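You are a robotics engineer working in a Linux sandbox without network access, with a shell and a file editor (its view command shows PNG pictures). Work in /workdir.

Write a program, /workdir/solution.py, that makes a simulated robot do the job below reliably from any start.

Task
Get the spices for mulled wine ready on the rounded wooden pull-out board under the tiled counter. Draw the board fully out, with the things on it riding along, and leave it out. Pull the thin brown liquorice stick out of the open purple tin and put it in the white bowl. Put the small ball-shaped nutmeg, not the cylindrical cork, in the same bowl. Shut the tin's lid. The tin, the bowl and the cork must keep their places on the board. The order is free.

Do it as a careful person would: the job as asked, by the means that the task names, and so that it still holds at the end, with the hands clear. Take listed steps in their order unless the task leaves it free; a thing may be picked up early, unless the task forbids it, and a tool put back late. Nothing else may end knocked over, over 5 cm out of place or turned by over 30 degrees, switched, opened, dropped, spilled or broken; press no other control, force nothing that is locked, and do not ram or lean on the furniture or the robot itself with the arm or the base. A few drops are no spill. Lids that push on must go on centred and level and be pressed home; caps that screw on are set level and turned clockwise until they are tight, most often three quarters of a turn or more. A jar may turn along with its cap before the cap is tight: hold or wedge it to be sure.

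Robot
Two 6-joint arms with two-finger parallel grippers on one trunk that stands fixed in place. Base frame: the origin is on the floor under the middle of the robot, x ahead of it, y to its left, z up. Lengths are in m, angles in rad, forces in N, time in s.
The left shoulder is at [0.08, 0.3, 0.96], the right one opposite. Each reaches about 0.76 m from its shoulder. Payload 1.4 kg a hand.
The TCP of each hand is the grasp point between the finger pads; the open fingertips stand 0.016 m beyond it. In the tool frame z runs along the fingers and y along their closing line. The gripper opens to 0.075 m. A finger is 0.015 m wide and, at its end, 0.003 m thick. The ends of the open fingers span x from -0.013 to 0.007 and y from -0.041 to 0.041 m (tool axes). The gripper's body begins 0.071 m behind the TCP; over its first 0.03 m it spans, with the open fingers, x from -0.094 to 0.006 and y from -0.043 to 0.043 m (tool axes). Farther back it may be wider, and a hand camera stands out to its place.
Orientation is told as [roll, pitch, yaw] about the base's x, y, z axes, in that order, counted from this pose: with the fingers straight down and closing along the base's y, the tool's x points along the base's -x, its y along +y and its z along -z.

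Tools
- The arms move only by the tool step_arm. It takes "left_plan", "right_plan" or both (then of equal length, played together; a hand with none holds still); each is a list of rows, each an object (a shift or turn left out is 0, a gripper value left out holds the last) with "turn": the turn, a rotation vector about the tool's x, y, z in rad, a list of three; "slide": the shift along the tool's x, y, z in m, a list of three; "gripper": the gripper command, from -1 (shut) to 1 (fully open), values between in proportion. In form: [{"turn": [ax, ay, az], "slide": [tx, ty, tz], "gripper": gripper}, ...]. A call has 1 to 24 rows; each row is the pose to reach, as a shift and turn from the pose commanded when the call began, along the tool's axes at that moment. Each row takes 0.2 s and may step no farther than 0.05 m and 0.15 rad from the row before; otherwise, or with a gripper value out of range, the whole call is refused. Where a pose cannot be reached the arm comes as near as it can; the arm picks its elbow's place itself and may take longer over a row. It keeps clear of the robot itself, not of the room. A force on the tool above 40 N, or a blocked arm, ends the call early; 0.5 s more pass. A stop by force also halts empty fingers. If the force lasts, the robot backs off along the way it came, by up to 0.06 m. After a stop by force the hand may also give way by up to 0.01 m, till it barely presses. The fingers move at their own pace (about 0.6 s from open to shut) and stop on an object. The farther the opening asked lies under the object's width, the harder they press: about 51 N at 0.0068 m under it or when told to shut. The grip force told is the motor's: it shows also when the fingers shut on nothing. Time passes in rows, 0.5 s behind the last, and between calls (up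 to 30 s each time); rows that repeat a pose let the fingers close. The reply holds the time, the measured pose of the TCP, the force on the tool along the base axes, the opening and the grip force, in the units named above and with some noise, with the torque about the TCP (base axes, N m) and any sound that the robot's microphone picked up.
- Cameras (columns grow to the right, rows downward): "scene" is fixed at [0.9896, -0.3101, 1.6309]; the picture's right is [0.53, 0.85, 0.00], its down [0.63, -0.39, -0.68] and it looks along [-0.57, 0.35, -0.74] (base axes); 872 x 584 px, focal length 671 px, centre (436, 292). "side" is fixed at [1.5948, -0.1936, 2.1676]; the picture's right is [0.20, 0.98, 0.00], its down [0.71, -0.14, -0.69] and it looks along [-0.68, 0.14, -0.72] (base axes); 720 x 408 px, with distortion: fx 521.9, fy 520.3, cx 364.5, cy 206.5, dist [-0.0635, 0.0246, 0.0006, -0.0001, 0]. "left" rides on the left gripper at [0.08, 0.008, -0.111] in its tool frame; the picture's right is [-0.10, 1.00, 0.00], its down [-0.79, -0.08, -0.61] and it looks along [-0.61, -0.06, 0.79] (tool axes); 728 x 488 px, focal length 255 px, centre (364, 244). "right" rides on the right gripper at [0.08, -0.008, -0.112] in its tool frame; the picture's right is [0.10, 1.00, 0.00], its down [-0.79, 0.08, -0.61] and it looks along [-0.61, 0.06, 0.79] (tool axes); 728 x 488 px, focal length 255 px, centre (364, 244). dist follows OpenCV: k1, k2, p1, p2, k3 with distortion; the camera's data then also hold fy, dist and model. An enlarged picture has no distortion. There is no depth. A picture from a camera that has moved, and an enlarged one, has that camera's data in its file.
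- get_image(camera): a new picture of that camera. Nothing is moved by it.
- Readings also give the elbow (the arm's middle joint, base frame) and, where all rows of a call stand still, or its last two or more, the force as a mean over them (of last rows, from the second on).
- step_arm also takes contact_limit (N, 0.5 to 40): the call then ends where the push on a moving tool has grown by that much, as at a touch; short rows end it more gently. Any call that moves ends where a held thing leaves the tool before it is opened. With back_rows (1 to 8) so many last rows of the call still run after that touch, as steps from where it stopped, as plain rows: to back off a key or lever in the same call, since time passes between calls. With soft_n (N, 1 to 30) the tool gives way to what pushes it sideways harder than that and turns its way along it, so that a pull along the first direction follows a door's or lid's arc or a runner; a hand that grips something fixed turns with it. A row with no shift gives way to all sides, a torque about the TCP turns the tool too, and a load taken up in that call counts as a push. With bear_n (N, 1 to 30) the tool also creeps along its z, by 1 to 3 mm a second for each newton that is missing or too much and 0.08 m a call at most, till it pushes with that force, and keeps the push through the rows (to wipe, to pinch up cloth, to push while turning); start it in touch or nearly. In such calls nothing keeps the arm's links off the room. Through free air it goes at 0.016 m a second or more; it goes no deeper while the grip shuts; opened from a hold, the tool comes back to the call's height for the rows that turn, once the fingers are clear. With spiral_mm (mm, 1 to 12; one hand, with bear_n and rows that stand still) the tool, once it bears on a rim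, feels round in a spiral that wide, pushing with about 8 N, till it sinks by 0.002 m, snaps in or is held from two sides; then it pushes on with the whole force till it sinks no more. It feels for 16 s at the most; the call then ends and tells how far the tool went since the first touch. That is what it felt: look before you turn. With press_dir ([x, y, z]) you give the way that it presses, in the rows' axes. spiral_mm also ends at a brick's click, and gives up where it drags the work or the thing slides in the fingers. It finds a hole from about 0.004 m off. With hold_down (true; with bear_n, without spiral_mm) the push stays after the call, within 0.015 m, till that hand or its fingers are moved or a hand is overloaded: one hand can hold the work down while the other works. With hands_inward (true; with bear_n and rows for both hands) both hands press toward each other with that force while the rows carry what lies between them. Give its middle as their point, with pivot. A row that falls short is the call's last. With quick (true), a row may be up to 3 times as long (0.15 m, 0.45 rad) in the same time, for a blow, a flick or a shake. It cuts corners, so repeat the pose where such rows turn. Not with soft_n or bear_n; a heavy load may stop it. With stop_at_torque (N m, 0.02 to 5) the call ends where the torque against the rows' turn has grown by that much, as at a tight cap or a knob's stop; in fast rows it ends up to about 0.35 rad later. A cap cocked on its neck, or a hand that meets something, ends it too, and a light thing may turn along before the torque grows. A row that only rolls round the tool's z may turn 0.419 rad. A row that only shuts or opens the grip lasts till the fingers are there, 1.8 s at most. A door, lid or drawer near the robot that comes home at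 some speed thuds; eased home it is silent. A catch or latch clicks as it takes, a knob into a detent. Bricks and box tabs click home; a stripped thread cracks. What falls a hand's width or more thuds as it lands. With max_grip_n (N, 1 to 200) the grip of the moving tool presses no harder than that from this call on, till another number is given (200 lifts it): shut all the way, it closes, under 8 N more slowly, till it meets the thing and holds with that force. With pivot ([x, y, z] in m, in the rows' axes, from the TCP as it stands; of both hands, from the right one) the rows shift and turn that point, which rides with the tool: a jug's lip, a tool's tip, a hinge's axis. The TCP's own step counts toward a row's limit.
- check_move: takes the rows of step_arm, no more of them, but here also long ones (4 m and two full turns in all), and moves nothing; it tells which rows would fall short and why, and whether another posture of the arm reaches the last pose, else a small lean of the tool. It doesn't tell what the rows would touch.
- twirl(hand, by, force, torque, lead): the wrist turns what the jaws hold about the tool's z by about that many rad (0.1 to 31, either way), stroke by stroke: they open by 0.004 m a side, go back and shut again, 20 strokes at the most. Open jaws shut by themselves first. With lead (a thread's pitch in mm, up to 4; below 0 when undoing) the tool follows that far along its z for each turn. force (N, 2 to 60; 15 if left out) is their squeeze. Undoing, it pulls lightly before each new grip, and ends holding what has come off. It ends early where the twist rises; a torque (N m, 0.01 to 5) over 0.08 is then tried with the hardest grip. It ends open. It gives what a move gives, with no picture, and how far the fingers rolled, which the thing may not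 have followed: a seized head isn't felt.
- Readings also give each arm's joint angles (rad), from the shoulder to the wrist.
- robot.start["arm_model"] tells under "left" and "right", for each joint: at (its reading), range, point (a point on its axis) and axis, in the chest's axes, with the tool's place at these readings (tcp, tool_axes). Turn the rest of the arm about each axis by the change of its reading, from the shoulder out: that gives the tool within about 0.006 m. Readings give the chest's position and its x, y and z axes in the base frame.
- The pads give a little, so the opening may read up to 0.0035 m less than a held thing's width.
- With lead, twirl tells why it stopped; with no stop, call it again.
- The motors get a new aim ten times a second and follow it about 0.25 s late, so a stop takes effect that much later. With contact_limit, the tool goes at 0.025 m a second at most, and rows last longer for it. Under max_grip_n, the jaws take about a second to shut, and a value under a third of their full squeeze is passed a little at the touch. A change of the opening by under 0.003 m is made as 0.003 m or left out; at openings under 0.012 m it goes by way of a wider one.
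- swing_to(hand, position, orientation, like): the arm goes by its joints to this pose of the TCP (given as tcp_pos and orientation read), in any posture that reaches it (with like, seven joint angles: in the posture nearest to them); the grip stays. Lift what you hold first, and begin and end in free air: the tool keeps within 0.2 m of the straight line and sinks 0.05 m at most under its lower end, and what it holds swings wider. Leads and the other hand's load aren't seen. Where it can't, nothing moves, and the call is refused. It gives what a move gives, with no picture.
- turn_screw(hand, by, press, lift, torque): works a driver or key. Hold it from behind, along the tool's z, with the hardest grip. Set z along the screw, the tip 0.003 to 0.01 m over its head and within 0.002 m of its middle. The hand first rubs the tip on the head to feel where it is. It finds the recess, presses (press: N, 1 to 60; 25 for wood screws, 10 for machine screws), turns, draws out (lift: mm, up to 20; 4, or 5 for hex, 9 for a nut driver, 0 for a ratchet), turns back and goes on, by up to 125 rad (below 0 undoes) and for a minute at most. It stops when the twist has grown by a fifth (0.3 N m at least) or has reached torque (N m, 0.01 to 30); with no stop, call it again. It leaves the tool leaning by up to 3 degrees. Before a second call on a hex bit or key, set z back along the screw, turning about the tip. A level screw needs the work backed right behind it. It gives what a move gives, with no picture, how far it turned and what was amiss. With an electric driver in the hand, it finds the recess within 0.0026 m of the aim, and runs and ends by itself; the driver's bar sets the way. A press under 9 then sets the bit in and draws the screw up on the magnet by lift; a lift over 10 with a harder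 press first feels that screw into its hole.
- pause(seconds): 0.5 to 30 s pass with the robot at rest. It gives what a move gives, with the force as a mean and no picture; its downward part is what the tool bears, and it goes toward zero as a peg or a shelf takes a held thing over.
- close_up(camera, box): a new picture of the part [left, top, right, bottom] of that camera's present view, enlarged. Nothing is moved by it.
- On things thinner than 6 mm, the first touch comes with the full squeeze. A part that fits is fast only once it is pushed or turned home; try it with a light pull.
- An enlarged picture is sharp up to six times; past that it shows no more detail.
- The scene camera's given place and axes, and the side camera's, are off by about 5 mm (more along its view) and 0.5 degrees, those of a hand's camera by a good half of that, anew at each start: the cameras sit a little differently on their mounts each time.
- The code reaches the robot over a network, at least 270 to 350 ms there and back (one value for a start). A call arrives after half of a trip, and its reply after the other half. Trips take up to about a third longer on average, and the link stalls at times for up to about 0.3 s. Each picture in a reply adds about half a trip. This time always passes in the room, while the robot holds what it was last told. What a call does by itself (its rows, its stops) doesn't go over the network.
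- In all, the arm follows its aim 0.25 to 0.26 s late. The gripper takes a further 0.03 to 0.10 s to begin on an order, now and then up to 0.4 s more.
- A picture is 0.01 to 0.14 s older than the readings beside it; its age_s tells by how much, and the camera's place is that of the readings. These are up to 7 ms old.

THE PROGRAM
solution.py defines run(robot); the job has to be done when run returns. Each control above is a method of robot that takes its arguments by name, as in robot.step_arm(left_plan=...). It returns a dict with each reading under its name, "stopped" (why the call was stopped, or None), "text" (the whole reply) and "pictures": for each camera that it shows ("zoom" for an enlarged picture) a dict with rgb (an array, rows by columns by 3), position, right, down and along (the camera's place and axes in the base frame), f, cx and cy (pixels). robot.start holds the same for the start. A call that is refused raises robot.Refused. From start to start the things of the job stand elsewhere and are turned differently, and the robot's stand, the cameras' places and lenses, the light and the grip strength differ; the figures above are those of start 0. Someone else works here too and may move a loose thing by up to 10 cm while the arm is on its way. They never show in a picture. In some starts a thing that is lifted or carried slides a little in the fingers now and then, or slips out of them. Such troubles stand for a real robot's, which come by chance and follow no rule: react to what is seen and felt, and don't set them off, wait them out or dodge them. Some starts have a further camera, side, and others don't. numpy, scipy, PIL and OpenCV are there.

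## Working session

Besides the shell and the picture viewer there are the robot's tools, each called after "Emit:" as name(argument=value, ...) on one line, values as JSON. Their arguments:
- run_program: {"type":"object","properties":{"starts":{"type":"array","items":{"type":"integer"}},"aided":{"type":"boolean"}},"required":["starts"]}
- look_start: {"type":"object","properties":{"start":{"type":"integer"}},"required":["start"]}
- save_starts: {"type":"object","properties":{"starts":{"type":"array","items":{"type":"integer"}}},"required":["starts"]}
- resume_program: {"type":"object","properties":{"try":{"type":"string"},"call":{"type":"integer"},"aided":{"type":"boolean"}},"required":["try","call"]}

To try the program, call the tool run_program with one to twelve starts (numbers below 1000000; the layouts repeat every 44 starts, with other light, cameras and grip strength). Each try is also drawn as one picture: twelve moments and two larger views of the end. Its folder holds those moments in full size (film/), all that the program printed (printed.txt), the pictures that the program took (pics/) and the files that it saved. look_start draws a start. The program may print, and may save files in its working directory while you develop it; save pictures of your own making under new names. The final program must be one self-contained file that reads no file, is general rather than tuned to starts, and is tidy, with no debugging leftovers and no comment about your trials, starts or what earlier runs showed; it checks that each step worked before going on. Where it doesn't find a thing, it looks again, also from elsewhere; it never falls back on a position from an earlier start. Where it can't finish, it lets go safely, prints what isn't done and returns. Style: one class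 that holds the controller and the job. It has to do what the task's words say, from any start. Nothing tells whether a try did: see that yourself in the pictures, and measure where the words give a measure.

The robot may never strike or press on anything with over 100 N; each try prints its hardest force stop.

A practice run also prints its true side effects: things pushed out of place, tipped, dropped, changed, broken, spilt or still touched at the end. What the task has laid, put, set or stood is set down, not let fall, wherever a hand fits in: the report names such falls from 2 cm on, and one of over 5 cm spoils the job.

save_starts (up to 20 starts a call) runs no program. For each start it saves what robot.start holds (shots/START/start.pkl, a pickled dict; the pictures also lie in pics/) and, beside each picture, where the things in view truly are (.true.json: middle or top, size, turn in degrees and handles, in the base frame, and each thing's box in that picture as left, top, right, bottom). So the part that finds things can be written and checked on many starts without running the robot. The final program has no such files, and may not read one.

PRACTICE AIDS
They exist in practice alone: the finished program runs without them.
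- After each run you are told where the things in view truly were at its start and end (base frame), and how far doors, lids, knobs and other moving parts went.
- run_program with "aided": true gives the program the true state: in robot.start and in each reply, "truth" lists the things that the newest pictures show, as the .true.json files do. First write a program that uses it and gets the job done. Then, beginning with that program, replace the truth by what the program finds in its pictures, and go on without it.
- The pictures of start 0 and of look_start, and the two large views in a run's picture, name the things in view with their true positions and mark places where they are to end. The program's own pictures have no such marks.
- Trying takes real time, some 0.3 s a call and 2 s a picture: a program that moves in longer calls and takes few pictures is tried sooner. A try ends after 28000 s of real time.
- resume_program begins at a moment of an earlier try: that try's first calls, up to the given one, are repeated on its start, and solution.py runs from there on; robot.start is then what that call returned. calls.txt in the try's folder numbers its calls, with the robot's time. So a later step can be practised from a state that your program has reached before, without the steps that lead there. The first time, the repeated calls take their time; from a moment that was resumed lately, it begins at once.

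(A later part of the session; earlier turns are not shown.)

```bash
cd /workdir/dev/n; ls; wc -l job.py; sed -n 1,420p job.py
```

```text
__pycache__
cache
core.py
dims.py
e.py
e1.py
e2.py
e3.py
e4.py
e5.py
ed.py
ev.pkl
ev.py
ev2.py
ev3.py
ev4.py
ev5.py
fg.py
fg2.py
fg3.py
hq.pkl
hq.py
hq.txt
hq2.py
job.py
job_v0.py
job_v1.py
job_v2.py
job_v3.py
lg.py
o1.txt
o2.txt
prep.py
q1.py
q2.py
q3.py
q4.py
q5.py
rep.py
s1.py
s2.py
s3.py
s4.py
s5.py
s6.py
sh.py
sh2.py
snap.py
stub.py
t1.py
t10.py
t11.py
t12.py
t1b.py
t2.py
t3.py
t4.py
t5.py
t6.py
t7.py
t8.py
t9.py
var.py
wrap.py
1132 job.py
"""Gets the spices for mulled wine ready on the pull-out board.

The scene camera places models of the counter, the board, the tin and the bowl. Each hand's camera is matched
to the same models, which tells how the arm's joints differ from their readings. All grips and paths are then
chosen by reach and by clearance from these models. Poses are 4 x 4 matrices; lengths are in m, angles in rad.
"""
import cv2
import numpy as np
from numpy.linalg import inv, norm
from scipy.ndimage import map_coordinates
from scipy.spatial import ConvexHull
from scipy.spatial.transform import Rotation

X, Y, Z = np.eye(3)
HANDS = ("right", "left")
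JOINTS = [0, 1, 3, 4, 5, 6]
PARKED = np.array([-0.55, -0.1, 1.9, 1.1, 1.57, 0.0])
ELBOW_STRAIGHT, ELBOW_BENT = 0.28, 0.8
JOINT_RESERVE = np.array([0.04, 0.04, 0.16, 0.04, 0.15, 0.04])
JOINT_DOUBT = np.r_[np.radians([1.2, 1.5, 1.5, 3, 2, 2]), 0.008, 0.008, 0.004]
JOINT_PLAY = np.r_[np.radians([0.15, 0.15, 0.15, 0.4, 0.4, 0.5]), 0, 0, 0]

# Sections through the hand, in tool axes: z, least x, greatest x, and the thickness or the half width.
FINGER = [(0.016, -0.003, 0.004, 0.004), (-0.015, -0.025, 0.006, 0.0086), (-0.052, -0.049, 0.006, 0.024),
          (-0.071, -0.092, 0.006, 0.024)]
HAND_BLOCKS = [[(-0.071, -0.094, 0.006, 0.044), (-0.105, -0.094, 0.006, 0.044)],
               [(-0.105, -0.074, -0.014, 0.03), (-0.19, -0.074, -0.014, 0.03)],
               [(-0.106, -0.014, 0.065, 0.01), (-0.126, -0.014, 0.065, 0.01)],
               [(-0.1, 0.065, 0.1, 0.022), (-0.135, 0.065, 0.1, 0.022)]]
LINK_RADIUS, FULLY_OPEN = 0.05, 0.075

# The furniture and the vessels. Their frames lie in the board's top, with x toward the board's front.
BOARD_TOP, BOARD_THICKNESS, BOARD_FRONT = 0.8, 0.028, np.array([0.277, 0.315])
BOARD_OUT = 0.18
COUNTER_HEIGHTS = (0.05, 0.1)
TIN_HALF, TIN_HEIGHT, TIN_FLOOR = np.array([0.055, 0.07]), 0.064, 0.004
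HINGE, LID_THICKNESS, LID_OPEN = np.array([0.056, 0, 0.066]), 0.006, np.radians(110)
CLASP = np.array([[-0.066, -0.009, 0.002], [-0.066, 0.009, 0.002]])
BOWL_PROFILE = [(0.035, 0), (0.048, 0.012), (0.064, 0.03), (0.071, 0.046), (0.075, 0.061)]
BOWL_RADIUS, BOWL_HEIGHT, BOWL_DEPTH = 0.073, 0.061, 0.057

# The loose things as capsules along their frame's x: half length and radius; then the opening that takes them.
CAPSULES = {"stick": (0.0375, 0.005), "nutmeg": (0.001, 0.0105), "cork": (0.011, 0.0115)}
OPENINGS = {"stick": 0.026, "nutmeg": 0.046}
TILTS = np.radians([0, 7, 14, 21, 28, 34, 39, 43, 46, 48, 50, 57])

PURPLE, GREY, WOOD, WHITE = range(4)
HUES = {"tin": PURPLE, "bowl": WHITE, "board": WOOD, "counter": WHITE}
# The ways in which a surface may outshine a brown thing on it, as weights of log red, green and blue.
BACKDROPS = {"tin": [(2.5, -9, 7)], "bowl": [(0, 0, 2.5)], "board": [(4.5, 0, 0), (1.5, 6, -7.5)]}
# The evidence that a thing needs on each surface, and how much less will do where it is known to lie.
NEEDED = {"stick": {"tin": 0.35, "bowl": 0.3, "board": 0.48}, "nutmeg": {"tin": 0.52, "bowl": 0.3, "board": 0.45},
          "cork": {"board": 0.35}}
KNOWN = 0.13


def pose(place=(0, 0, 0), axes=np.eye(3)):
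    place = np.asarray(place, float)
    frame = np.zeros(np.broadcast_shapes(place.shape[:-1], axes.shape[:-2]) + (4, 4))
    frame[..., :3, :3], frame[..., :3, 3], frame[..., 3, 3] = axes, place, 1
    return frame


def turn(axis, angle):
    vector = np.asarray(angle, float)[..., None] * axis
    return pose(axes=Rotation.from_rotvec(vector.reshape(-1, 3)).as_matrix().reshape(vector.shape + (3,)))


def turn_vector(frame):
    return Rotation.from_matrix(frame[..., :3, :3].reshape(-1, 3, 3)).as_rotvec().reshape(frame.shape[:-2] + (3,))


def pointing(heading, tilt, lean=0.0):
    """Tool axes with the fingers tilted from straight down toward a heading, the camera behind them."""
    return turn(Z, heading) @ turn(Y, np.pi - np.asarray(tilt)) @ turn(X, lean)


def apply(frame, points):
    return points @ frame[..., :3, :3].swapaxes(-1, -2) + frame[..., None, :3, 3]


def unit(vector):
    return vector / (norm(vector, axis=-1, keepdims=True) + 1e-12)


def least_step(slopes, miss):
    """The damped least-squares step that makes up for a miss."""
    return np.linalg.solve(slopes @ slopes.swapaxes(-1, -2) + 1e-4 * np.eye(6), slopes @ miss[..., None])[..., 0]


def strain(joints):
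    """How near an arm is to a stretched elbow or a straight wrist, where its friction reads as a large force."""
    return np.maximum(ELBOW_BENT - joints[..., 2], 0) + np.maximum(0.4 - np.sin(joints[..., 4]), 0)


def grid(*values):
    """All combinations of the values, one to a row."""
    return np.stack(np.meshgrid(*values, indexing="ij"), -1).reshape(-1, len(values)).astype(float)


def lathe(profile, count=36):
    """Points on the rings (radius, height) of a round thing."""
    angle = np.linspace(0, 2 * np.pi, count, endpoint=False)
    return np.vstack([np.c_[r * np.cos(angle), r * np.sin(angle), np.full(count, z)] for r, z in profile])


def rounded_box(half, heights, radius=0.0065):
    corners = grid((-1, 1), (-1, 1), heights) * np.append(half - radius, 1)
    return (corners[:, None] + lathe([(radius, 0)], 8)).reshape(-1, 3)


def swell(points, radius):
    """Points round a ball at each of these points."""
    return (points[:, None] + radius * lathe([(0.6, -0.8), (1, 0), (0.6, 0.8)], 8)).reshape(-1, 3)


def box_distance(points, centre, half):
    beyond = np.abs(points - centre) - half
    return norm(np.maximum(beyond, 0), axis=-1) + np.minimum(beyond.max(-1), 0)


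def hull_distance(points, corners):
    """At least how far points are from a convex part."""
    planes = np.unique(ConvexHull(corners).equations.round(6), axis=0)
    return np.maximum.reduce([points @ plane[:3] + plane[3] for plane in planes])


def border(half, height):
    """Points round a level rectangle."""
    share = np.linspace(-1, 1, 15)
    return np.vstack([grid(share, (-1, 1), [1]), grid((-1, 1), share, [1])]) * [*half, height]


def skin(corners, spacing):
    """Points all over a block that is given by its eight corners."""
    corners = corners.reshape(2, 2, 2, 3)
    for axis in range(3):
        length = norm(np.diff(corners, axis=axis), axis=-1).max()
        share = np.linspace(0, 1, int(length / spacing) + 2)
        corners = np.moveaxis(np.tensordot(np.c_[1 - share, share], corners, (1, axis)), 0, axis)
    outer = np.ones(corners.shape[:3], bool)
    outer[1:-1, 1:-1, 1:-1] = False
    return corners[outer]


def finger_blocks(opening):
    return [np.array([(x, side * (opening / 2 + y), z) for z, x0, x1, thick in FINGER[k:k + 2]
                      for x in (x0, x1) for y in (0, thick)]) for k in range(3) for side in (1, -1)]


def hand_blocks():
    return [np.array([(x, y, z) for z, x0, x1, half in block for x in (x0, x1) for y in (-half, half)])
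            for block in HAND_BLOCKS]


def make_view(picture):
    """A picture as its camera, its log colours and a map for each hue."""
    logs = np.log(cv2.GaussianBlur(picture["rgb"].astype(np.float32), (0, 0), 0.8) + 12)
    red, green, blue = np.moveaxis(logs, -1, 0)
    purple = np.clip(np.minimum(red + blue - 2 * green, 2 * (red - green) + 0.1), -0.1, 0.6)
    axes = np.stack([picture[key] for key in ("right", "down", "along")], 1)
    return {"frame": pose(picture["position"], axes), "f": picture["f"], "logs": logs,
            "centre": np.array([picture["cx"], picture["cy"]]) - 0.5, "clear": np.ones(red.shape, bool),
            "hues": np.stack([purple, np.minimum(blue - red, 0), np.maximum(green - blue, 0), blue / 2])}


def project(view, points):
    local = (points - view["frame"][:3, 3]) @ view["frame"][:3, :3]
    return local[..., :2] / np.maximum(local[..., 2:], 0.005) * view["f"] + view["centre"]


def sample(image, pixels, layer=None):
    where = [pixels[..., 1], pixels[..., 0]]
    if layer is not None:
        where.insert(0, np.broadcast_to(layer, pixels.shape[:-1]))
    return map_coordinates(image, where, order=0 if image.dtype == bool else 1)


def cover(view, parts, grow=0):
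    """The pixels that these convex parts cover."""
    mask = np.zeros(view["clear"].shape, np.uint8)
    for part in parts:
        part = part[(part - view["frame"][:3, 3]) @ view["frame"][:3, 2] > 0.005]
        if len(part) > 2:
            cv2.fillConvexPoly(mask, cv2.convexHull(np.round(project(view, part)).astype(np.int32)), 1)
    return cv2.dilate(mask, np.ones((2 * grow + 1,) * 2, np.uint8)) > 0


def outline(view, parts, hues, others=()):
    """Points on the outline of convex parts, their outward normals in the picture, and their hues."""
    found = []
    for k, (part, hue) in enumerate(zip(parts, hues)):
        pixels = project(view, part)
        ring = cv2.convexHull(pixels.astype(np.float32), returnPoints=False)[:, 0]
        ring = np.append(ring, ring[0])
        sides = np.diff(pixels[ring], axis=0)
        run = np.append(0, np.cumsum(norm(sides, axis=1)))
        marks = np.arange(0, run[-1], 5)
        points = np.stack([np.interp(marks, run, values) for values in part[ring].T], 1)
        normals = unit(sides[np.searchsorted(run, marks, "right") - 1, ::-1] * [1, -1])
        at = project(view, points)
        keep = ~sample(cover(view, [*parts[:k], *parts[k + 1:], *others], 2), at)
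        keep &= (np.abs(at - view["centre"]) < np.array(view["clear"].shape[::-1]) / 2 + 60).all(1)
        found.append((points[keep], normals[keep], np.full(keep.sum(), hue)))
    return [np.concatenate(column) for column in zip(*found)]


def contrast(view, pixels, normals, hues, reach):
    """By how much the hue drops across these edge points, and which of them are in sight."""
    inner, outer = pixels - reach * normals, pixels + reach * normals
    seen = sample(view["clear"], inner) & sample(view["clear"], outer)
    return (sample(view["hues"], inner, hues) - sample(view["hues"], outer, hues)) * seen, seen


class Job:
    """The controller of both arms, and the job."""

    def __init__(self, robot):
        self.robot, self.state = robot, robot.start
        self.random = np.random.default_rng(0)
        self.chest = pose(self.state["chest position"], np.transpose(self.state["chest axes"]))
        self.fixed_cameras = [name for name in ("scene", "side") if name in robot.start["pictures"]]
        self.camera_shift = {name: np.zeros(3) for name in robot.start["pictures"]}
        self.error = {hand: np.zeros(9) for hand in HANDS}
        self.doubt = {hand: np.diag(JOINT_DOUBT ** 2) for hand in HANDS}
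        self.frames = {}
        self.things = {}
        self.whereabouts = {"stick": "tin", "nutmeg": "board", "cork": "board"}
        self.relays = {"stick": 0, "nutmeg": 0}
        self.lid = LID_OPEN
        self.drawn = None
        self.held = None
        self.working = None

    # Kinematics

    def joints(self, hand):
        return np.array(self.state[hand + "_joint angles"])[JOINTS]

    def opening(self, hand):
        return self.state[hand + "_gripper_width"]

    def chain(self, hand, joints, corrected=True):
        """The tool's pose, and a point on each joint's axis with that axis."""
        model, error = self.robot.start["arm_model"][hand], self.error[hand] * corrected
        frame = np.broadcast_to(pose(error[6:]) @ self.chest, joints.shape[:-1] + (4, 4))
        points, axes = [], []
        for k, index in enumerate(JOINTS):
            point, axis = np.array(model["point"][index]), unit(np.array(model["axis"][index]))
            points.append(frame[..., :3, :3] @ point + frame[..., :3, 3])
            axes.append(frame[..., :3, :3] @ axis)
            frame = frame @ pose(point) @ turn(axis, joints[..., k] + error[k] - model["at"][index]) @ pose(-point)
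        return frame @ pose(model["tcp"], np.transpose(model["tool_axes"])), np.stack(points, -2), np.stack(axes, -2)

    def tool(self, hand):
        return self.chain(hand, self.joints(hand))[0]

    def base(self, hand):
        return self.chain(hand, PARKED)[1][0]

    def limits(self, hand):
        low, high = np.array(self.robot.start["arm_model"][hand]["range"])[JOINTS].T
        low[2] = ELBOW_STRAIGHT
        return low, high

    def solve(self, hand, tools, guess):
        """The joint angles that come nearest to tool poses, and what they have to spare (below 0: out of reach)."""
        low, high = self.limits(hand)
        joints = np.broadcast_to(guess, tools.shape[:-2] + (6,))
        for _ in range(16):
            tool, points, axes = self.chain(hand, joints)
            miss = np.concatenate([(tools - tool)[..., :3, 3], 0.2 * turn_vector(tools @ tool.swapaxes(-1, -2))], -1)
            if np.abs(miss).max() < 1e-4:
                break
            slopes = np.concatenate([np.cross(axes, tool[..., None, :3, 3] - points), 0.2 * axes], -1)
            step = least_step(slopes, miss)
            stuck = np.where(step < 0, joints <= low, joints >= high)
            step = least_step(slopes * ~stuck[..., None], miss)
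            joints = np.clip(joints + step / np.maximum(2 * np.abs(step).max(-1, keepdims=True), 1), low, high)
        slack = (np.minimum(joints - low, high - joints) - JOINT_RESERVE).min(-1)
        return joints, np.where(norm(miss, axis=-1) < 1e-3, slack, -1)

    # The models of the room and of the arms

    def lid_frame(self):
        return self.frames["tin"] @ pose(HINGE) @ turn(Y, self.lid) @ pose(-TIN_HALF[0] * X)

    def parts(self, *names):
        """The convex parts of those named things that have been found."""
        board = lathe([(1, 0), (1, -BOARD_THICKNESS)], 72) * np.append(BOARD_FRONT, 1)
        shapes = {"tin": rounded_box(TIN_HALF, (0, TIN_HEIGHT)), "bowl": lathe(BOWL_PROFILE),
                  "board": np.vstack([board[board[:, 0] >= 0], board[board[:, 0] >= 0] * [0, 1, 1] - 0.15 * X]),
                  "counter": grid((-0.3, 0), np.linspace(-0.5, 0.5, 11), COUNTER_HEIGHTS)}
        parts = [apply(self.frames[name], shapes[name]) for name in names if name in self.frames]
        if "tin" in names and "tin" in self.frames:
            parts.append(apply(self.lid_frame(), rounded_box(TIN_HALF + [0.001, 0], (0, LID_THICKNESS))))
        return parts

    def arm_parts(self, hand):
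        tool, points, _ = self.chain(hand, self.joints(hand))
        links = [swell(points[k:k + 2], LINK_RADIUS) for k in range(1, 5)]
        return [apply(tool, block) for block in finger_blocks(self.opening(hand)) + hand_blocks()], links

    def inside_edge(self, points):
        """How far points lie within the board's edge, seen from above."""
        local = apply(inv(self.frames["board"]), points)[..., :2]
        return (1 - norm(np.maximum(local, [0, -np.inf]) / BOARD_FRONT, axis=-1)) * BOARD_FRONT.mean()

    def thing_distance(self, name, points):
        half, radius = CAPSULES[name]
        return box_distance(apply(inv(self.things[name]), points), 0, half * X) - radius

    def distance(self, points):
        """How far points are from the nearest obstacle."""
        tin, bowl, counter = (apply(inv(self.frames[name]), points) for name in ("tin", "bowl", "counter"))
        across, above = norm(bowl[..., :2], axis=-1), bowl[..., 2] - BOWL_HEIGHT
        gaps = [np.maximum(box_distance(tin, 0, [*TIN_HALF + 0.002, TIN_HEIGHT]),
                           -box_distance(tin, (TIN_FLOOR + 1) * Z, [*TIN_HALF - 0.002, 1])),
                box_distance(apply(inv(self.lid_frame()), points), LID_THICKNESS / 2 * Z, [*TIN_HALF, LID_THICKNESS / 2]),
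                np.where(above > 0, np.hypot(across - BOWL_RADIUS, above),
                         np.abs(np.hypot(across / BOWL_RADIUS, above / BOWL_DEPTH) - 1) * 0.065) - 0.003,
                np.maximum(-self.inside_edge(points), np.abs(tin[..., 2] + BOARD_THICKNESS / 2) - BOARD_THICKNESS / 2),
                box_distance(counter, [-1, 0, -1], [1, 2, 1 + COUNTER_HEIGHTS[1]]),
                box_distance(points - self.chest[:3, 3], [0, 0, -0.5], [0.14, 0.44, 0.425])]
        return np.min(gaps + [self.thing_distance(name, points) for name in self.things], axis=0)

    def rims(self):
        """Points on the edges that may poke into the hand, and their radii."""
        rims = [(apply(self.frames["tin"], border(TIN_HALF, TIN_HEIGHT - 0.001)), 0.001),
                (apply(self.lid_frame(), np.vstack([border(TIN_HALF, LID_THICKNESS / 2), CLASP])), LID_THICKNESS / 2),
                (apply(self.frames["bowl"], lathe([(BOWL_RADIUS, BOWL_HEIGHT - 0.002)], 40)), 0.003)]
        rims += [(apply(frame, self.spine(name)), CAPSULES[name][1]) for name, frame in self.things.items()]
        return np.vstack([points for points, _ in rims]), np.hstack([[radius] * len(points) for points, radius in rims])

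    def clearance(self, hand, joints, opening, touching=False):
        """How far the arm stays from all obstacles. When touching, the fingertips and their load don't count."""
        blocks = (finger_blocks(opening) + hand_blocks())[2 * touching:]
        tool, pivots, _ = self.chain(hand, joints)
        rims, radii = self.rims()
        rims, share = apply(inv(tool), rims), np.linspace(0.3, 1, 6)[:, None]
        forearm = np.concatenate([pivots[..., 2:3, :] * (1 - share) + pivots[..., 3:4, :] * share, pivots[..., 4:5, :]], -2)
        gaps = [self.distance(apply(tool, np.vstack([skin(block, 0.04) for block in blocks]))),
                self.distance(forearm) - LINK_RADIUS, *(hull_distance(rims, block) - radii for block in blocks)]
        if self.held and not touching:
            name, grasp = self.held
            gaps.append(self.distance(apply(tool @ grasp, self.spine(name))) - CAPSULES[name][1])
        return np.min([gap.min(-1) for gap in gaps], axis=0)

    @staticmethod
    def spine(name):
        return np.outer(np.linspace(-1, 1, 9), CAPSULES[name][0] * X)

    def rest_height(self, name, where, frames):
        """The height of a thing's middle when it lies there."""
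        half, radius = CAPSULES[name]
        if where == "bowl":
            ends = apply(inv(self.frames["bowl"]) @ frames, self.spine(name))
            across = np.minimum(norm(ends[..., :2], axis=-1).max(-1) / (BOWL_RADIUS - 0.003 - radius), 1)
            return BOARD_TOP + BOWL_HEIGHT - (BOWL_DEPTH - 0.003 - radius) * np.sqrt(1 - across ** 2)
        if where == "tin":
            return BOARD_TOP + radius + (TIN_FLOOR if self.lid > 0.5 else HINGE[2] + LID_THICKNESS)
        return BOARD_TOP + radius + half * (name == "cork")

    # Planning

    def choose(self, hand, routes, bonus, opening, enough=0.015, touching=True):
        """The best of these routes (rows of tool poses): its merit, its index and its joint angles."""
        best, order = (-np.inf, None, None), np.argsort(-bonus, kind="stable")
        for start in range(0, len(order), 150):
            some = order[start:start + 150]
            if best[0] > bonus[some[0]] + enough:
                break
            joints, slack = self.solve(hand, routes[some, 0], np.array([0.3, 0.6, 1.6, 0.3, 1.4, 0]))
            some, joints = some[slack > 0], joints[slack > 0]
            if len(some):
                joints, slack = self.solve(hand, routes[some], joints[:, None])
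                reached = slack.min(1) > 0
                some, joints, slack = some[reached], joints[reached], slack.min(1)[reached]
            if len(some):
                gap = self.clearance(hand, joints, opening, touching).min(1)
                merit = bonus[some] + np.minimum(gap, enough) + 3 * np.minimum(gap - 0.006, 0)
                merit -= 0.015 * np.maximum(0.15 - slack, 0) + 1.5 * enough * strain(joints).max(1)
                merit[gap <= 0] = -np.inf
                k = np.argmax(merit)
                best = max(best, (merit[k], some[k], joints[k]), key=lambda choice: choice[0])
        return best

    @staticmethod
    def from_above(tools, lift):
        """Routes down to these poses, a little aslant along the fingers."""
        upward = Z - 0.25 * tools[:, None, :3, 2] * [1, 1, 0]
        return pose(upward * lift * np.array([[1], [0.6], [0.3], [0]])) @ tools[:, None]

    def plan_grasp(self, hand, name, frame, where):
        """The merit of the best way down to a thing, and that route."""
        if name == "stick":
            headings, leans, along = np.add.outer([0, np.pi], [-0.25, 0, 0.25]).ravel(), range(-3, 4), range(-2, 3)
        else:
            headings, leans, along = np.arange(24) * np.pi / 12, range(-1, 2), [0]
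        heading, tilt, lean, along = (grid(headings, TILTS, leans, along) * [1, 1, 0.14, 0.01]).T
        tools = frame @ pose(np.outer(along, X)) @ pointing(heading, tilt, lean) @ pose([0.002, 0, -0.008])
        tips = apply(tools, np.vstack(finger_blocks(OPENINGS[name])[:2]))[..., 2].min(1)
        tools[:, 2, 3] += frame[2, 3] - CAPSULES[name][1] - tips
        bonus = -0.008 * np.abs(tilt - 0.35) - 0.016 * np.abs(lean) - 0.1 * np.abs(along)
        bonus -= 0.012 * np.abs(np.sin(heading)) * (name == "stick")
        routes = self.from_above(tools, 0.08 if where == "tin" else 0.06)
        merit, k, _ = self.choose(hand, routes, bonus, OPENINGS[name])
        return merit, None if k is None else routes[k]

    def set_downs(self, name, frame, tool, where, spots):
        """Ways to set a thing down at these spots: its frames there, the tool's routes, and how plain each is."""
        pitches = (-0.2, 0, 0.2) if name == "stick" else np.linspace(-0.6, 0.6, 7)
        index, yaw, pitch = grid(range(len(spots)), np.linspace(-np.pi, np.pi, 24, endpoint=False), pitches).T
        level = pose(spots[index.astype(int)]) @ turn(Z, yaw)
        frames = level @ pose(axes=frame[:3, :3])
        frames[:, 2, 3] = self.rest_height(name, where, frames)
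        level[:, 2, 3] = frames[:, 2, 3] + 0.004 + CAPSULES[name][0] * np.abs(pitch)
        tools = level @ turn(tool[:3, 1], pitch) @ pose(-frame[:3, 3]) @ tool
        bonus = -0.001 * np.abs(yaw) - (0.025 if name == "stick" else 0.003) * np.abs(pitch)
        return frames, self.from_above(tools, 0.06), bonus
```

```bash
cd /workdir/dev/n; sed -n 420,800p job.py
```

```text
        return frames, self.from_above(tools, 0.06), bonus

    def plan_into_bowl(self, hand, name, frame, tool):
        centre = self.frames["bowl"][:3, 3]
        spots = centre + np.vstack([0 * X, lathe([(0.018, 0)], 8)])
        frames, routes, bonus = self.set_downs(name, frame, tool, "bowl", spots)
        bonus -= 0.1 * norm((frames[:, :3, 3] - centre)[:, :2], axis=1)
        for other in set(self.things) - {name}:
            gap = self.thing_distance(other, apply(frames, self.spine(name))).min(1) - CAPSULES[name][1]
            bonus += np.minimum(gap - 0.006, 0)
        merit, k, _ = self.choose(hand, routes, bonus, 2 * CAPSULES[name][1] + 0.012)
        return (merit, None, None) if k is None else (merit, routes[k], frames[k])

    def prospect(self, hand, name, frame, where):
        """The merit of a hand's grip on a thing, and whether that hand can bring it on to the bowl."""
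        merit, route = self.plan_grasp(hand, name, frame, where)
        return merit, route is not None and self.plan_into_bowl(hand, name, frame, route[-1])[0] > 0.003

    def plan_relay(self, hand, name, frame, tool):
        """A free spot on the board where this hand can set a thing down, best one that suits the other hand."""
        spots = apply(self.frames["board"], grid(np.arange(-0.12, 0.26, 0.02), np.arange(-0.28, 0.28, 0.02), [0.025]))
        other, urge = HANDS[hand == "right"], 0.012 * (1 + self.relays[name])
        reach = norm((spots - self.base(hand))[:, :2], axis=1)
        spots = spots[(self.distance(spots) > 0.024) & (self.inside_edge(spots) > 0.035) & (reach < 0.68)]
        spots = spots[box_distance(apply(inv(self.frames["tin"]), spots), 0, [*TIN_HALF, 1]) > 0]
        spots = spots[norm(spots - self.frames["bowl"][:3, 3], axis=1) > BOWL_RADIUS + 0.02]
        frames, routes, bonus = self.set_downs(name, frame, tool, "board", spots)
        spines = apply(frames, self.spine(name))
        bonus += 0.3 * np.minimum(self.inside_edge(spines).min(1) - 0.05, 0)
        bonus += np.minimum(self.distance(spines + 0.015 * Z).min(1) - 0.02, 0)
        bonus -= np.interp(norm((frames[:, :3, 3] - self.base(other))[:, :2], axis=1), (0.5, 0.68), (0, 0.8 * urge))
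        best = (-np.inf, None, None)
        for _ in range(8):
            merit, k, _ = self.choose(hand, routes, bonus, OPENINGS[name], 0.02)
            if k is None or merit < best[0]:
                break
            lid, self.lid = self.lid, 0.0
            onward, direct = self.prospect(other, name, frames[k], "board")
            self.lid = lid
            merit += np.clip(onward - 0.01, -urge, 0) if direct else -urge
            best = max(best, (merit, routes[k], frames[k]), key=lambda choice: choice[0])
            far = norm(apply(frames, self.spine(name)) - spines[k], axis=-1).max(1) > 0.04
            frames, routes, bonus, spines = frames[far], routes[far], bonus[far], spines[far]
        return best

    # Motion

    def strides(self, hand, paths):
        """The length of each step along paths of joint angles, in which turns and the joints' own ways count."""
        tools = self.chain(hand, paths)[0]
        steps = inv(tools[..., :-1, :, :]) @ tools[..., 1:, :, :]
        return np.maximum.reduce([norm(steps[..., :3, 3], axis=-1), 0.25 * norm(turn_vector(steps), axis=-1),
                                  0.25 * np.abs(np.diff(paths, axis=-2)).max(-1)])

    def subdivide(self, hand, path, pace):
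        """The way from the arm's present joint angles along a path, in even steps no longer than pace."""
        def resample(joints, run, count):
            return np.stack([np.interp(np.linspace(0, run[-1], count + 1), run, angles) for angles in joints.T], 1)

        path = np.vstack([self.joints(hand), path])
        path = resample(path, np.arange(len(path)), 8 * len(path) + 24)
        run = np.append(0, np.cumsum(self.strides(hand, path)))
        return resample(path, run, int(run[-1] / pace) + 1)

    def play(self, hand, path, pace):
        """Moves the arm along a path in short stretches, each of which makes up for the lag of the one before.

        It goes on after a stop that the arm's strain accounts for.
        """
        path, stops = self.subdivide(hand, path, pace)[1:], 0
        while len(path):
            count = int(np.ceil(len(path) / np.ceil(len(path) / 8)))
            tools = self.chain(hand, self.subdivide(hand, path[:count], pace)[:25], False)[0]
            moves = inv(tools[0]) @ tools[1:]
            self.step(hand, [{"slide": move[:3, 3].tolist(), "turn": turn_vector(move).tolist()} for move in moves])
            if self.state["stopped"]:
                stops += 1
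                if stops > 2 or strain(self.joints(hand)) < 0.1:
                    raise RuntimeError(f"the {hand} arm was stopped: {self.state['stopped']}")
                count = np.argmin(norm(path[:count] - self.joints(hand), axis=1))
            path = path[count:]

    def step(self, hand, rows, **options):
        self.state = self.robot.step_arm(**{hand + "_plan": rows}, **options)

    def grip(self, hand, opening, force=200):
        for _ in range(3):
            self.step(hand, [{"gripper": 2 * opening / FULLY_OPEN - 1}], max_grip_n=force)
            if not self.state["stopped"]:
                return
        raise RuntimeError(f"the {hand} fingers were stopped: {self.state['stopped']}")

    def slide(self, hand, *tools, pace=0.012):
        """Moves the tool through these poses in straight lines."""
        path = [self.tool(hand)]
        for tool in tools:
            move = inv(path[-1]) @ tool
            share = np.linspace(0, 1, int(norm(move[:3, 3]) / 0.02) + 2)[1:]
            path.extend(path[-1] @ pose(np.outer(share, move[:3, 3])) @ turn(turn_vector(move), share))
        path = np.array(path[1:])
        joints = self.solve(hand, path, self.joints(hand))[0]
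        if norm((self.chain(hand, joints)[0] - path)[:, :3, 3], axis=1).max() > 0.02:
            raise RuntimeError(f"the {hand} arm doesn't reach that far")
        self.play(hand, joints, pace)

    def press(self, hand, force):
        """Lets the tool sink till it bears on what is under it."""
        self.step(hand, [{"slide": [0, 0, 0]}] * 10, bear_n=force, press_dir=(-self.tool(hand)[2, :3]).tolist())

    def settle(self, hand, tool, within=0.002):
        """Makes up for the arm's lag till the tool is at this pose."""
        for _ in range(3):
            miss = inv(self.tool(hand)) @ tool
            if norm(miss[:3, 3]) < within and norm(turn_vector(miss)) < 0.03:
                break
            self.slide(hand, tool)

    def creep(self, hand, start, end):
        """Takes the tool along a line in short steps, each of which makes up for the lag of the one before."""
        way = (end - start)[:3, 3]
        self.settle(hand, start, 0.003)
        for share in np.linspace(0, 1, int(norm(way) / 0.012) + 2)[1:]:
            self.slide(hand, pose(share * way) @ start)

    def travel(self, hand, goal):
        """Takes the arm to these joint angles on a short curve that keeps clear; a load stays over the board."""
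        start, share = self.joints(hand), np.linspace(0, 1, 25)[:, None]
        line = start + share * (goal - start)
        bends = np.hstack([3 * share * (1 - share) ** 2, 3 * share ** 2 * (1 - share)])
        margin = 0.045 if self.error[hand].any() else 0.06
        low, high = self.limits(hand)
        best = np.zeros((2, 6))
        for spread in (0,) + (0.4, 0.3, 0.2, 0.14, 0.1, 0.07, 0.05, 0.03) * 4:
            noise = spread * self.random.normal(size=(40 if spread else 1, 2, 6)) * [0.7, 1, 1.3, 1.5, 1, 0.7]
            tries = best + noise * (self.random.random(noise.shape) < 0.6)
            tries[0] = best
            paths = np.clip(line + bends @ tries, low, high)
            gaps = self.clearance(hand, paths, self.opening(hand))
            toll = 1 + 20 * np.maximum(1 - gaps / margin, 0) ** 2 + 500 * np.maximum(0.01 - gaps, 0) + 5 * strain(paths)
            if self.held:
                toll += 20 * np.maximum(0.04 - self.inside_edge(self.chain(hand, paths)[0][..., :3, 3]), 0)
            cost = ((toll[:, 1:] + toll[:, :-1]) * self.strides(hand, paths)).sum(1) + 0.02 * norm(tries, axis=2).sum(1)
            k = np.argmin(cost)
            best, gaps = tries[k], gaps[k]
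            ends = min(gaps[0], gaps[-1])
            if gaps.min() >= margin if spread == 0 else spread == 0.03 and gaps.min() > 0.9 * min(margin, ends):
                break
        if gaps.min() < min(0.005, ends):
            raise RuntimeError(f"no clear path for the {hand} arm")
        self.play(hand, paths[k, 1:], 0.014 if self.held else 0.028)

    def approach(self, hand, tool):
        """Brings the tool to a pose in free air, after the other arm has made room."""
        if self.working != hand:
            self.park()
        self.working = hand
        goal = self.choose(hand, tool[None, None], np.zeros(1), 0.0)[2]
        if goal is None:
            raise RuntimeError(f"the {hand} hand can't get there")
        self.travel(hand, goal[0])
        self.settle(hand, tool, 0.004)

    def park(self):
        if self.working:
            self.travel(self.working, PARKED)
        self.working = None

    # Seeing

    def align(self, view, edges, twists, spread):
        """Moves an outline along twists till it lies on the picture's edges.

        Gives the shift along each twist, its covariance, and how many points lie on an edge and are in sight.
        """
        points, normals, hues = edges
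        motion = twists[:, :3] + np.cross(twists[:, 3:], points[:, None])
        stiffness, root = inv(spread), np.linalg.cholesky(spread)

        def pixels(shifts):
            return project(view, points + np.tensordot(shifts, motion, (-1, 1)))

        shift = np.zeros(len(twists))
        for scale, reach in ((1, 14), (0.7, 12), (0.4, 9), (0.2, 6), (0.1, 4)):
            tries = np.vstack([shift, shift + scale * self.random.normal(size=(400, len(shift))) @ root.T])
            merit = np.clip(contrast(view, pixels(tries), normals, hues, reach)[0], -0.1, 0.35).sum(1)
            shift = tries[np.argmax(merit - 0.1 * (tries @ stiffness * tries).sum(1))]
        for reach in (10, 6, 4, 3, 2, 2):
            at, offsets = pixels(shift), np.arange(-2 * reach, 2 * reach + 1)
            slopes = ((pixels(shift + 1e-4 * np.eye(len(shift))) - at) * normals).sum(-1) / 1e-4
            drop, seen = contrast(view, at + offsets[:, None, None] * normals, normals, hues, 1.5 + reach / 4)
            weight, seen = np.maximum(drop, 0) ** 3, seen[2 * reach]
            peak = offsets[(weight * np.exp(-0.5 * (offsets / reach) ** 2)[:, None]).argmax(0)]
            weight *= np.abs(offsets[:, None] - peak) <= 3
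            miss = offsets @ weight / (weight.sum(0) + 1e-9)
            trust = np.minimum(weight.max(0) / 0.25 ** 3, 1) * seen
            for _ in range(5):
                pull = slopes * trust / (1 + (2 * miss / reach) ** 2) ** 2 / (3 * reach)
                firmness = pull @ slopes.T + stiffness
                change = np.linalg.solve(firmness, pull @ miss - stiffness @ shift)
                shift, miss = shift + change, miss - change @ slopes
        return shift, inv(firmness), ((np.abs(miss) < 2.5) & (trust > 0.2)).sum(), max(seen.sum(), 60)

    def edges(self, view, *names):
        parts = [(part, HUES[name]) for name in names for part in self.parts(name)]
        others = {"tin", "bowl", "counter" if "board" in names else "tin"} - set(names)
        edges = outline(view, *zip(*parts), self.parts(*others))
        if names[0] in ("board", "counter"):
            front = apply(inv(self.frames[names[0]]), edges[0])[:, 0] > (0.02 if names[0] == "board" else -0.001)
            edges = [column[front] for column in edges]
        return edges

    def fit(self, view, name, guesses, spread, least=0.45):
        """Finds where a modelled thing stands, starting from each guess; spread is in its x, y and yaw."""
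        known, best = self.frames.get(name), (0, None)
        for guess in guesses:
            self.frames[name] = guess
            twists = np.array([[*guess[:3, 0], 0, 0, 0], [*guess[:3, 1], 0, 0, 0], [*np.cross(guess[:3, 3], Z), *Z]])
            (x, y, yaw), _, hits, seen = self.align(view, self.edges(view, name), twists, np.diag(spread) ** 2)
            if hits > least * seen and hits > best[0]:
                best = (hits, guess @ pose([x, y, 0]) @ turn(Z, yaw))
        del self.frames[name]
        if best[0] or known is not None:
            self.frames[name] = best[1] if best[0] else known
        return best[0] > 0

    def picture(self, camera, around=None):
        """A view from a camera where it is believed to be; a fixed one is enlarged round the given points."""
        if camera in HANDS or around is None:
            view = make_view(self.robot.get_image(camera=camera)["pictures"][camera])
        else:
            whole = make_view(self.robot.start["pictures"][camera])
            pixels, size = project(whole, around), whole["clear"].shape[::-1]
            low, high = np.clip([pixels.min(0) - 10, pixels.max(0) + 10], 0, size)
            half = max(*(high - low) / size, 0.2) * np.array(size) / 2
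            middle = np.clip((low + high) / 2, half, size - half)
            box = [int(value) for value in (*(middle - half), *(middle + half))]
            view = make_view(self.robot.close_up(camera=camera, box=box)["pictures"]["zoom"])
        view["frame"] = view["frame"] @ pose(self.camera_shift[camera])
        if camera in HANDS:
            view["frame"] = self.tool(camera) @ inv(self.chain(camera, self.joints(camera), False)[0]) @ view["frame"]
        for hand in HANDS:
            blocks, links = self.arm_parts(hand)
            own = [*blocks[:4], np.vstack(blocks[4:7])]
            view["clear"] &= ~(cover(view, own, 3) if hand == camera else cover(view, blocks + links, 8))
        return view

    def look(self, camera, around=None):
        """A view that agrees with the models, or None. The scene camera moves the models, the others follow."""
        view = self.picture(camera, np.vstack(self.parts("tin", "bowl")) if around is None else around)
        if camera == "scene":
            for name, yaw in (("tin", 0.05), ("bowl", 0.001)):
                if not self.fit(view, name, [self.frames[name]], (0.012, 0.012, yaw), 0.55):
                    guesses = self.frames[name] @ pose(lathe([(0.04, 0), (0.08, 0)], 8))
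                    self.fit(view, name, guesses, (0.02, 0.02, 2 * yaw), 0.8)
            return view
        if camera in HANDS:
            before, points, axes = self.chain(camera, self.joints(camera))
            twists = -np.vstack([np.c_[np.cross(points, axes), axes], np.eye(6)[:3]])
            spread = self.doubt[camera] + np.diag(JOINT_PLAY ** 2)
        else:
            twists, spread = -np.c_[view["frame"][:3, :3].T, np.zeros((3, 3))], 0.02 ** 2 * np.eye(3)
        shift, doubt, hits, seen = self.align(view, self.edges(view, "tin", "bowl"), twists, spread)
        view["matched"] = hits > 0.55 * seen
        if view["matched"] and camera in HANDS:
            self.error[camera], self.doubt[camera] = self.error[camera] + shift, doubt
            view["frame"] = self.tool(camera) @ inv(before) @ view["frame"]
        elif view["matched"]:
            self.camera_shift[camera] += shift
            view["frame"] = view["frame"] @ pose(shift)
        return view if view["matched"] or camera in HANDS else None

    def peer(self, hand, target, side=0.0):
        """Takes a hand's camera to where it sees a point well, and looks."""
        toward = target - self.base(hand)
        swing, tilt, away = grid(np.linspace(-1.2, 1.2, 13), np.linspace(0.3, 1.1, 9), (0.13, 0.16, 0.19, 0.22, 0.25)).T
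        tools = pose(target) @ pointing(np.arctan2(toward[1], toward[0]) + swing, tilt) @ pose(-0.02 * X - np.outer(away, Z))
        bonus = -0.02 * np.abs(swing - side) - 0.02 * np.abs(tilt - 0.55) - 0.1 * away
        k = self.choose(hand, tools[:, None], bonus, self.opening(hand), 0.055, False)[1]
        if k is None:
            raise RuntimeError(f"the {hand} hand finds no place to look from")
        self.approach(hand, tools[k])
        return self.look(hand)

    def calibrate(self, hand):
        """Before a hand starts to work, it looks at the tin till its views match the models."""
        count = 2 if not self.error[hand].any() else int(self.working != hand)
        for side in (0.0, 0.5, -0.5, 0.25, -0.25, 0.8):
            if count:
                count -= self.peer(hand, self.frames["tin"][:3, 3] + 0.04 * Z, side)["matched"]
        if count:
            self.park()
            self.look("scene")
            raise RuntimeError(f"the {hand} camera doesn't make out the tin")
        if "nutmeg" not in self.things:
            self.spot("nutmeg", [hand])

    def centre_camera(self, hand):
        """Finds from the fingers in its picture how a hand's camera sits on its mount."""
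        view = make_view(self.robot.start["pictures"][hand])
        tool = self.chain(hand, self.joints(hand), False)[0]
        edges = outline(view, [apply(tool, block) for block in finger_blocks(self.opening(hand))[:4]], [GREY] * 4)
        twists = -np.c_[view["frame"][:3, :3].T, np.zeros((3, 3))]
        shift, _, hits, seen = self.align(view, edges, twists, 0.003 ** 2 * np.eye(3))
        self.camera_shift[hand] = shift * (hits > 0.25 * seen)

    def surface(self, view, where, name):
        """The pixels in which the tin's floor or lid, the bowl's inside or the board could show this thing."""
        box, lid, bowl, board, counter = *self.parts("tin"), *self.parts("bowl", "board", "counter")
        shown, hiding = {"board": (board, [box, lid, bowl, counter]), "bowl": (bowl, [lid]),
                         "tin": (box, [lid]) if self.lid > 0.5 else (lid, [])}[where]
        top = shown[:, 2].max()
        hiding.append(swell(apply(self.lid_frame(), CLASP), 0.008))
        hidden = ~cover(view, [shown[shown[:, 2] > top - 0.001]]) | cover(view, hiding)
        for other, frame in self.things.items():
            if other != name and self.whereabouts[other] == where:
                halo = CAPSULES[other][1] * (3.5 if where == "board" else 1.3)
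                hidden |= cover(view, [swell(apply(frame, self.spine(other)), halo)])
        if where == "board":
            hidden |= view["hues"][PURPLE] > 0.25
        above = view["frame"][2, 3] > top + 0.015
        return view["clear"] & (cv2.dilate(np.uint8(hidden), np.ones((5, 5))) == 0) & above

    @staticmethod
    def evidence(view, shades, surface, frames, half, radius):
        """How sharply a ball's or a rod's outline shows at each of these frames: -0.4 to 0.6, 0 where hidden."""
        ends = (np.arange(12 if radius > 0.008 else 4) + 0.5) * np.pi / (6 if radius > 0.008 else 2)
        sides = grid(np.linspace(-1, 1, int(half / 0.0025) + 2)[1:-1], (-np.pi / 2, np.pi / 2))
        along, angle = np.vstack([np.c_[np.sign(np.cos(ends)), ends], sides]).T[:, None, :, None]
        centre, axis = frames[:, None, :3, 3], frames[:, None, :3, 0]
        ray = unit(centre - view["frame"][:3, 3])
        across = unit(np.cross(axis, ray))
        lengthwise, sidewise = np.cos(angle) * np.cross(ray, across), np.sin(angle) * across
        if half > radius / 2:
            squash = np.abs((ray * axis).sum(-1, keepdims=True))
            rim = centre + (half + radius) * along * axis + radius * (squash * lengthwise + sidewise)
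        else:
            rim = centre + radius * (lengthwise + sidewise)
        pixels = np.linspace(*(project(view, rim + off * (lengthwise + sidewise)) for off in (-0.005, 0.005)), 6)
        profiles = np.array([sample(shade, pixels) for shade in shades])
        steps = profiles[:, 2:] - profiles[:, :-2] - 0.35 * np.maximum(profiles[:, -1:] - profiles[:, :1], 0)
        steps = np.clip(steps, 0, 1).max(0) * np.array([0.85, 1, 1, 0.85])[:, None, None]
        return ((steps.max(0) - 0.4) * sample(surface, pixels[[0, -2]]).all(0)).mean(1)

    def search(self, view, name, where, near=None):
        """The best evidence for a thing on one surface, or close to a frame there, and its frame."""
        half, radius = CAPSULES[name]
        if near is not None:
            spots = near[:3, 3] + grid(*[np.arange(-0.015, 0.016, 0.003)] * 2, [0])
        elif where == "board":
            spots = apply(self.frames["board"], grid(np.arange(-0.15, 0.28, 0.004), np.arange(-0.32, 0.32, 0.004), [0]))
            spots = spots[(self.inside_edge(spots) > 0) & (apply(inv(self.frames["counter"]), spots)[:, 0] > 0.02)]
        else:
            reach = TIN_HALF - radius if where == "tin" else (0.03, 0.03)
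            spots = apply(self.frames[where], grid(*(np.arange(-r, r, 0.003) for r in reach), [0]))
        shades = [view["logs"] @ np.float32(cue) for cue in BACKDROPS[where]]
        surface = self.surface(view, where, name)

        def rate(tries, half):
            frames = pose(tries[:, :3]) @ turn(Z, tries[:, 3]) @ turn(Y, np.pi / 2 * (name == "cork"))
            frames[:, 2, 3] = self.rest_height(name, where, frames)
            return self.evidence(view, shades, surface, frames, half, radius), frames

        spots = np.c_[spots, np.zeros(len(spots))]
        spots = spots[np.argsort(-rate(spots, 0.0 if name == "stick" else half)[0])[:300]]
        tries = np.vstack([spots + [0, 0, 0, k * np.pi / 20] for k in range(20 if name == "stick" else 1)])
        best = tries[np.argmax(rate(tries, half)[0])]
        for scale in (1, 1, 0.5):
            steps = scale * self.random.normal(size=(400, 4)) * [0.002 + half / 4, 0.002, 0, 0.06 * (name == "stick")]
            tries = best + steps @ turn(Z, best[3]).T
            best = tries[np.argsort(-rate(tries, half)[0])[:25]].mean(0)
        score, frames = rate(best[None], half)
        return score[0], frames[0]

    def recognise(self, view, name):
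        """Tells whether a thing shows in a view. Its place is noted, or forgotten if that is seen to be empty."""
        known, searches, in_sight = self.things.get(name), [], True
        if known is not None:
            pixels = project(view, apply(known, self.spine(name)))
            in_sight = sample(self.surface(view, self.whereabouts[name], name), pixels).mean() > 0.7
            searches.append((self.whereabouts[name], known))
        if in_sight:
```

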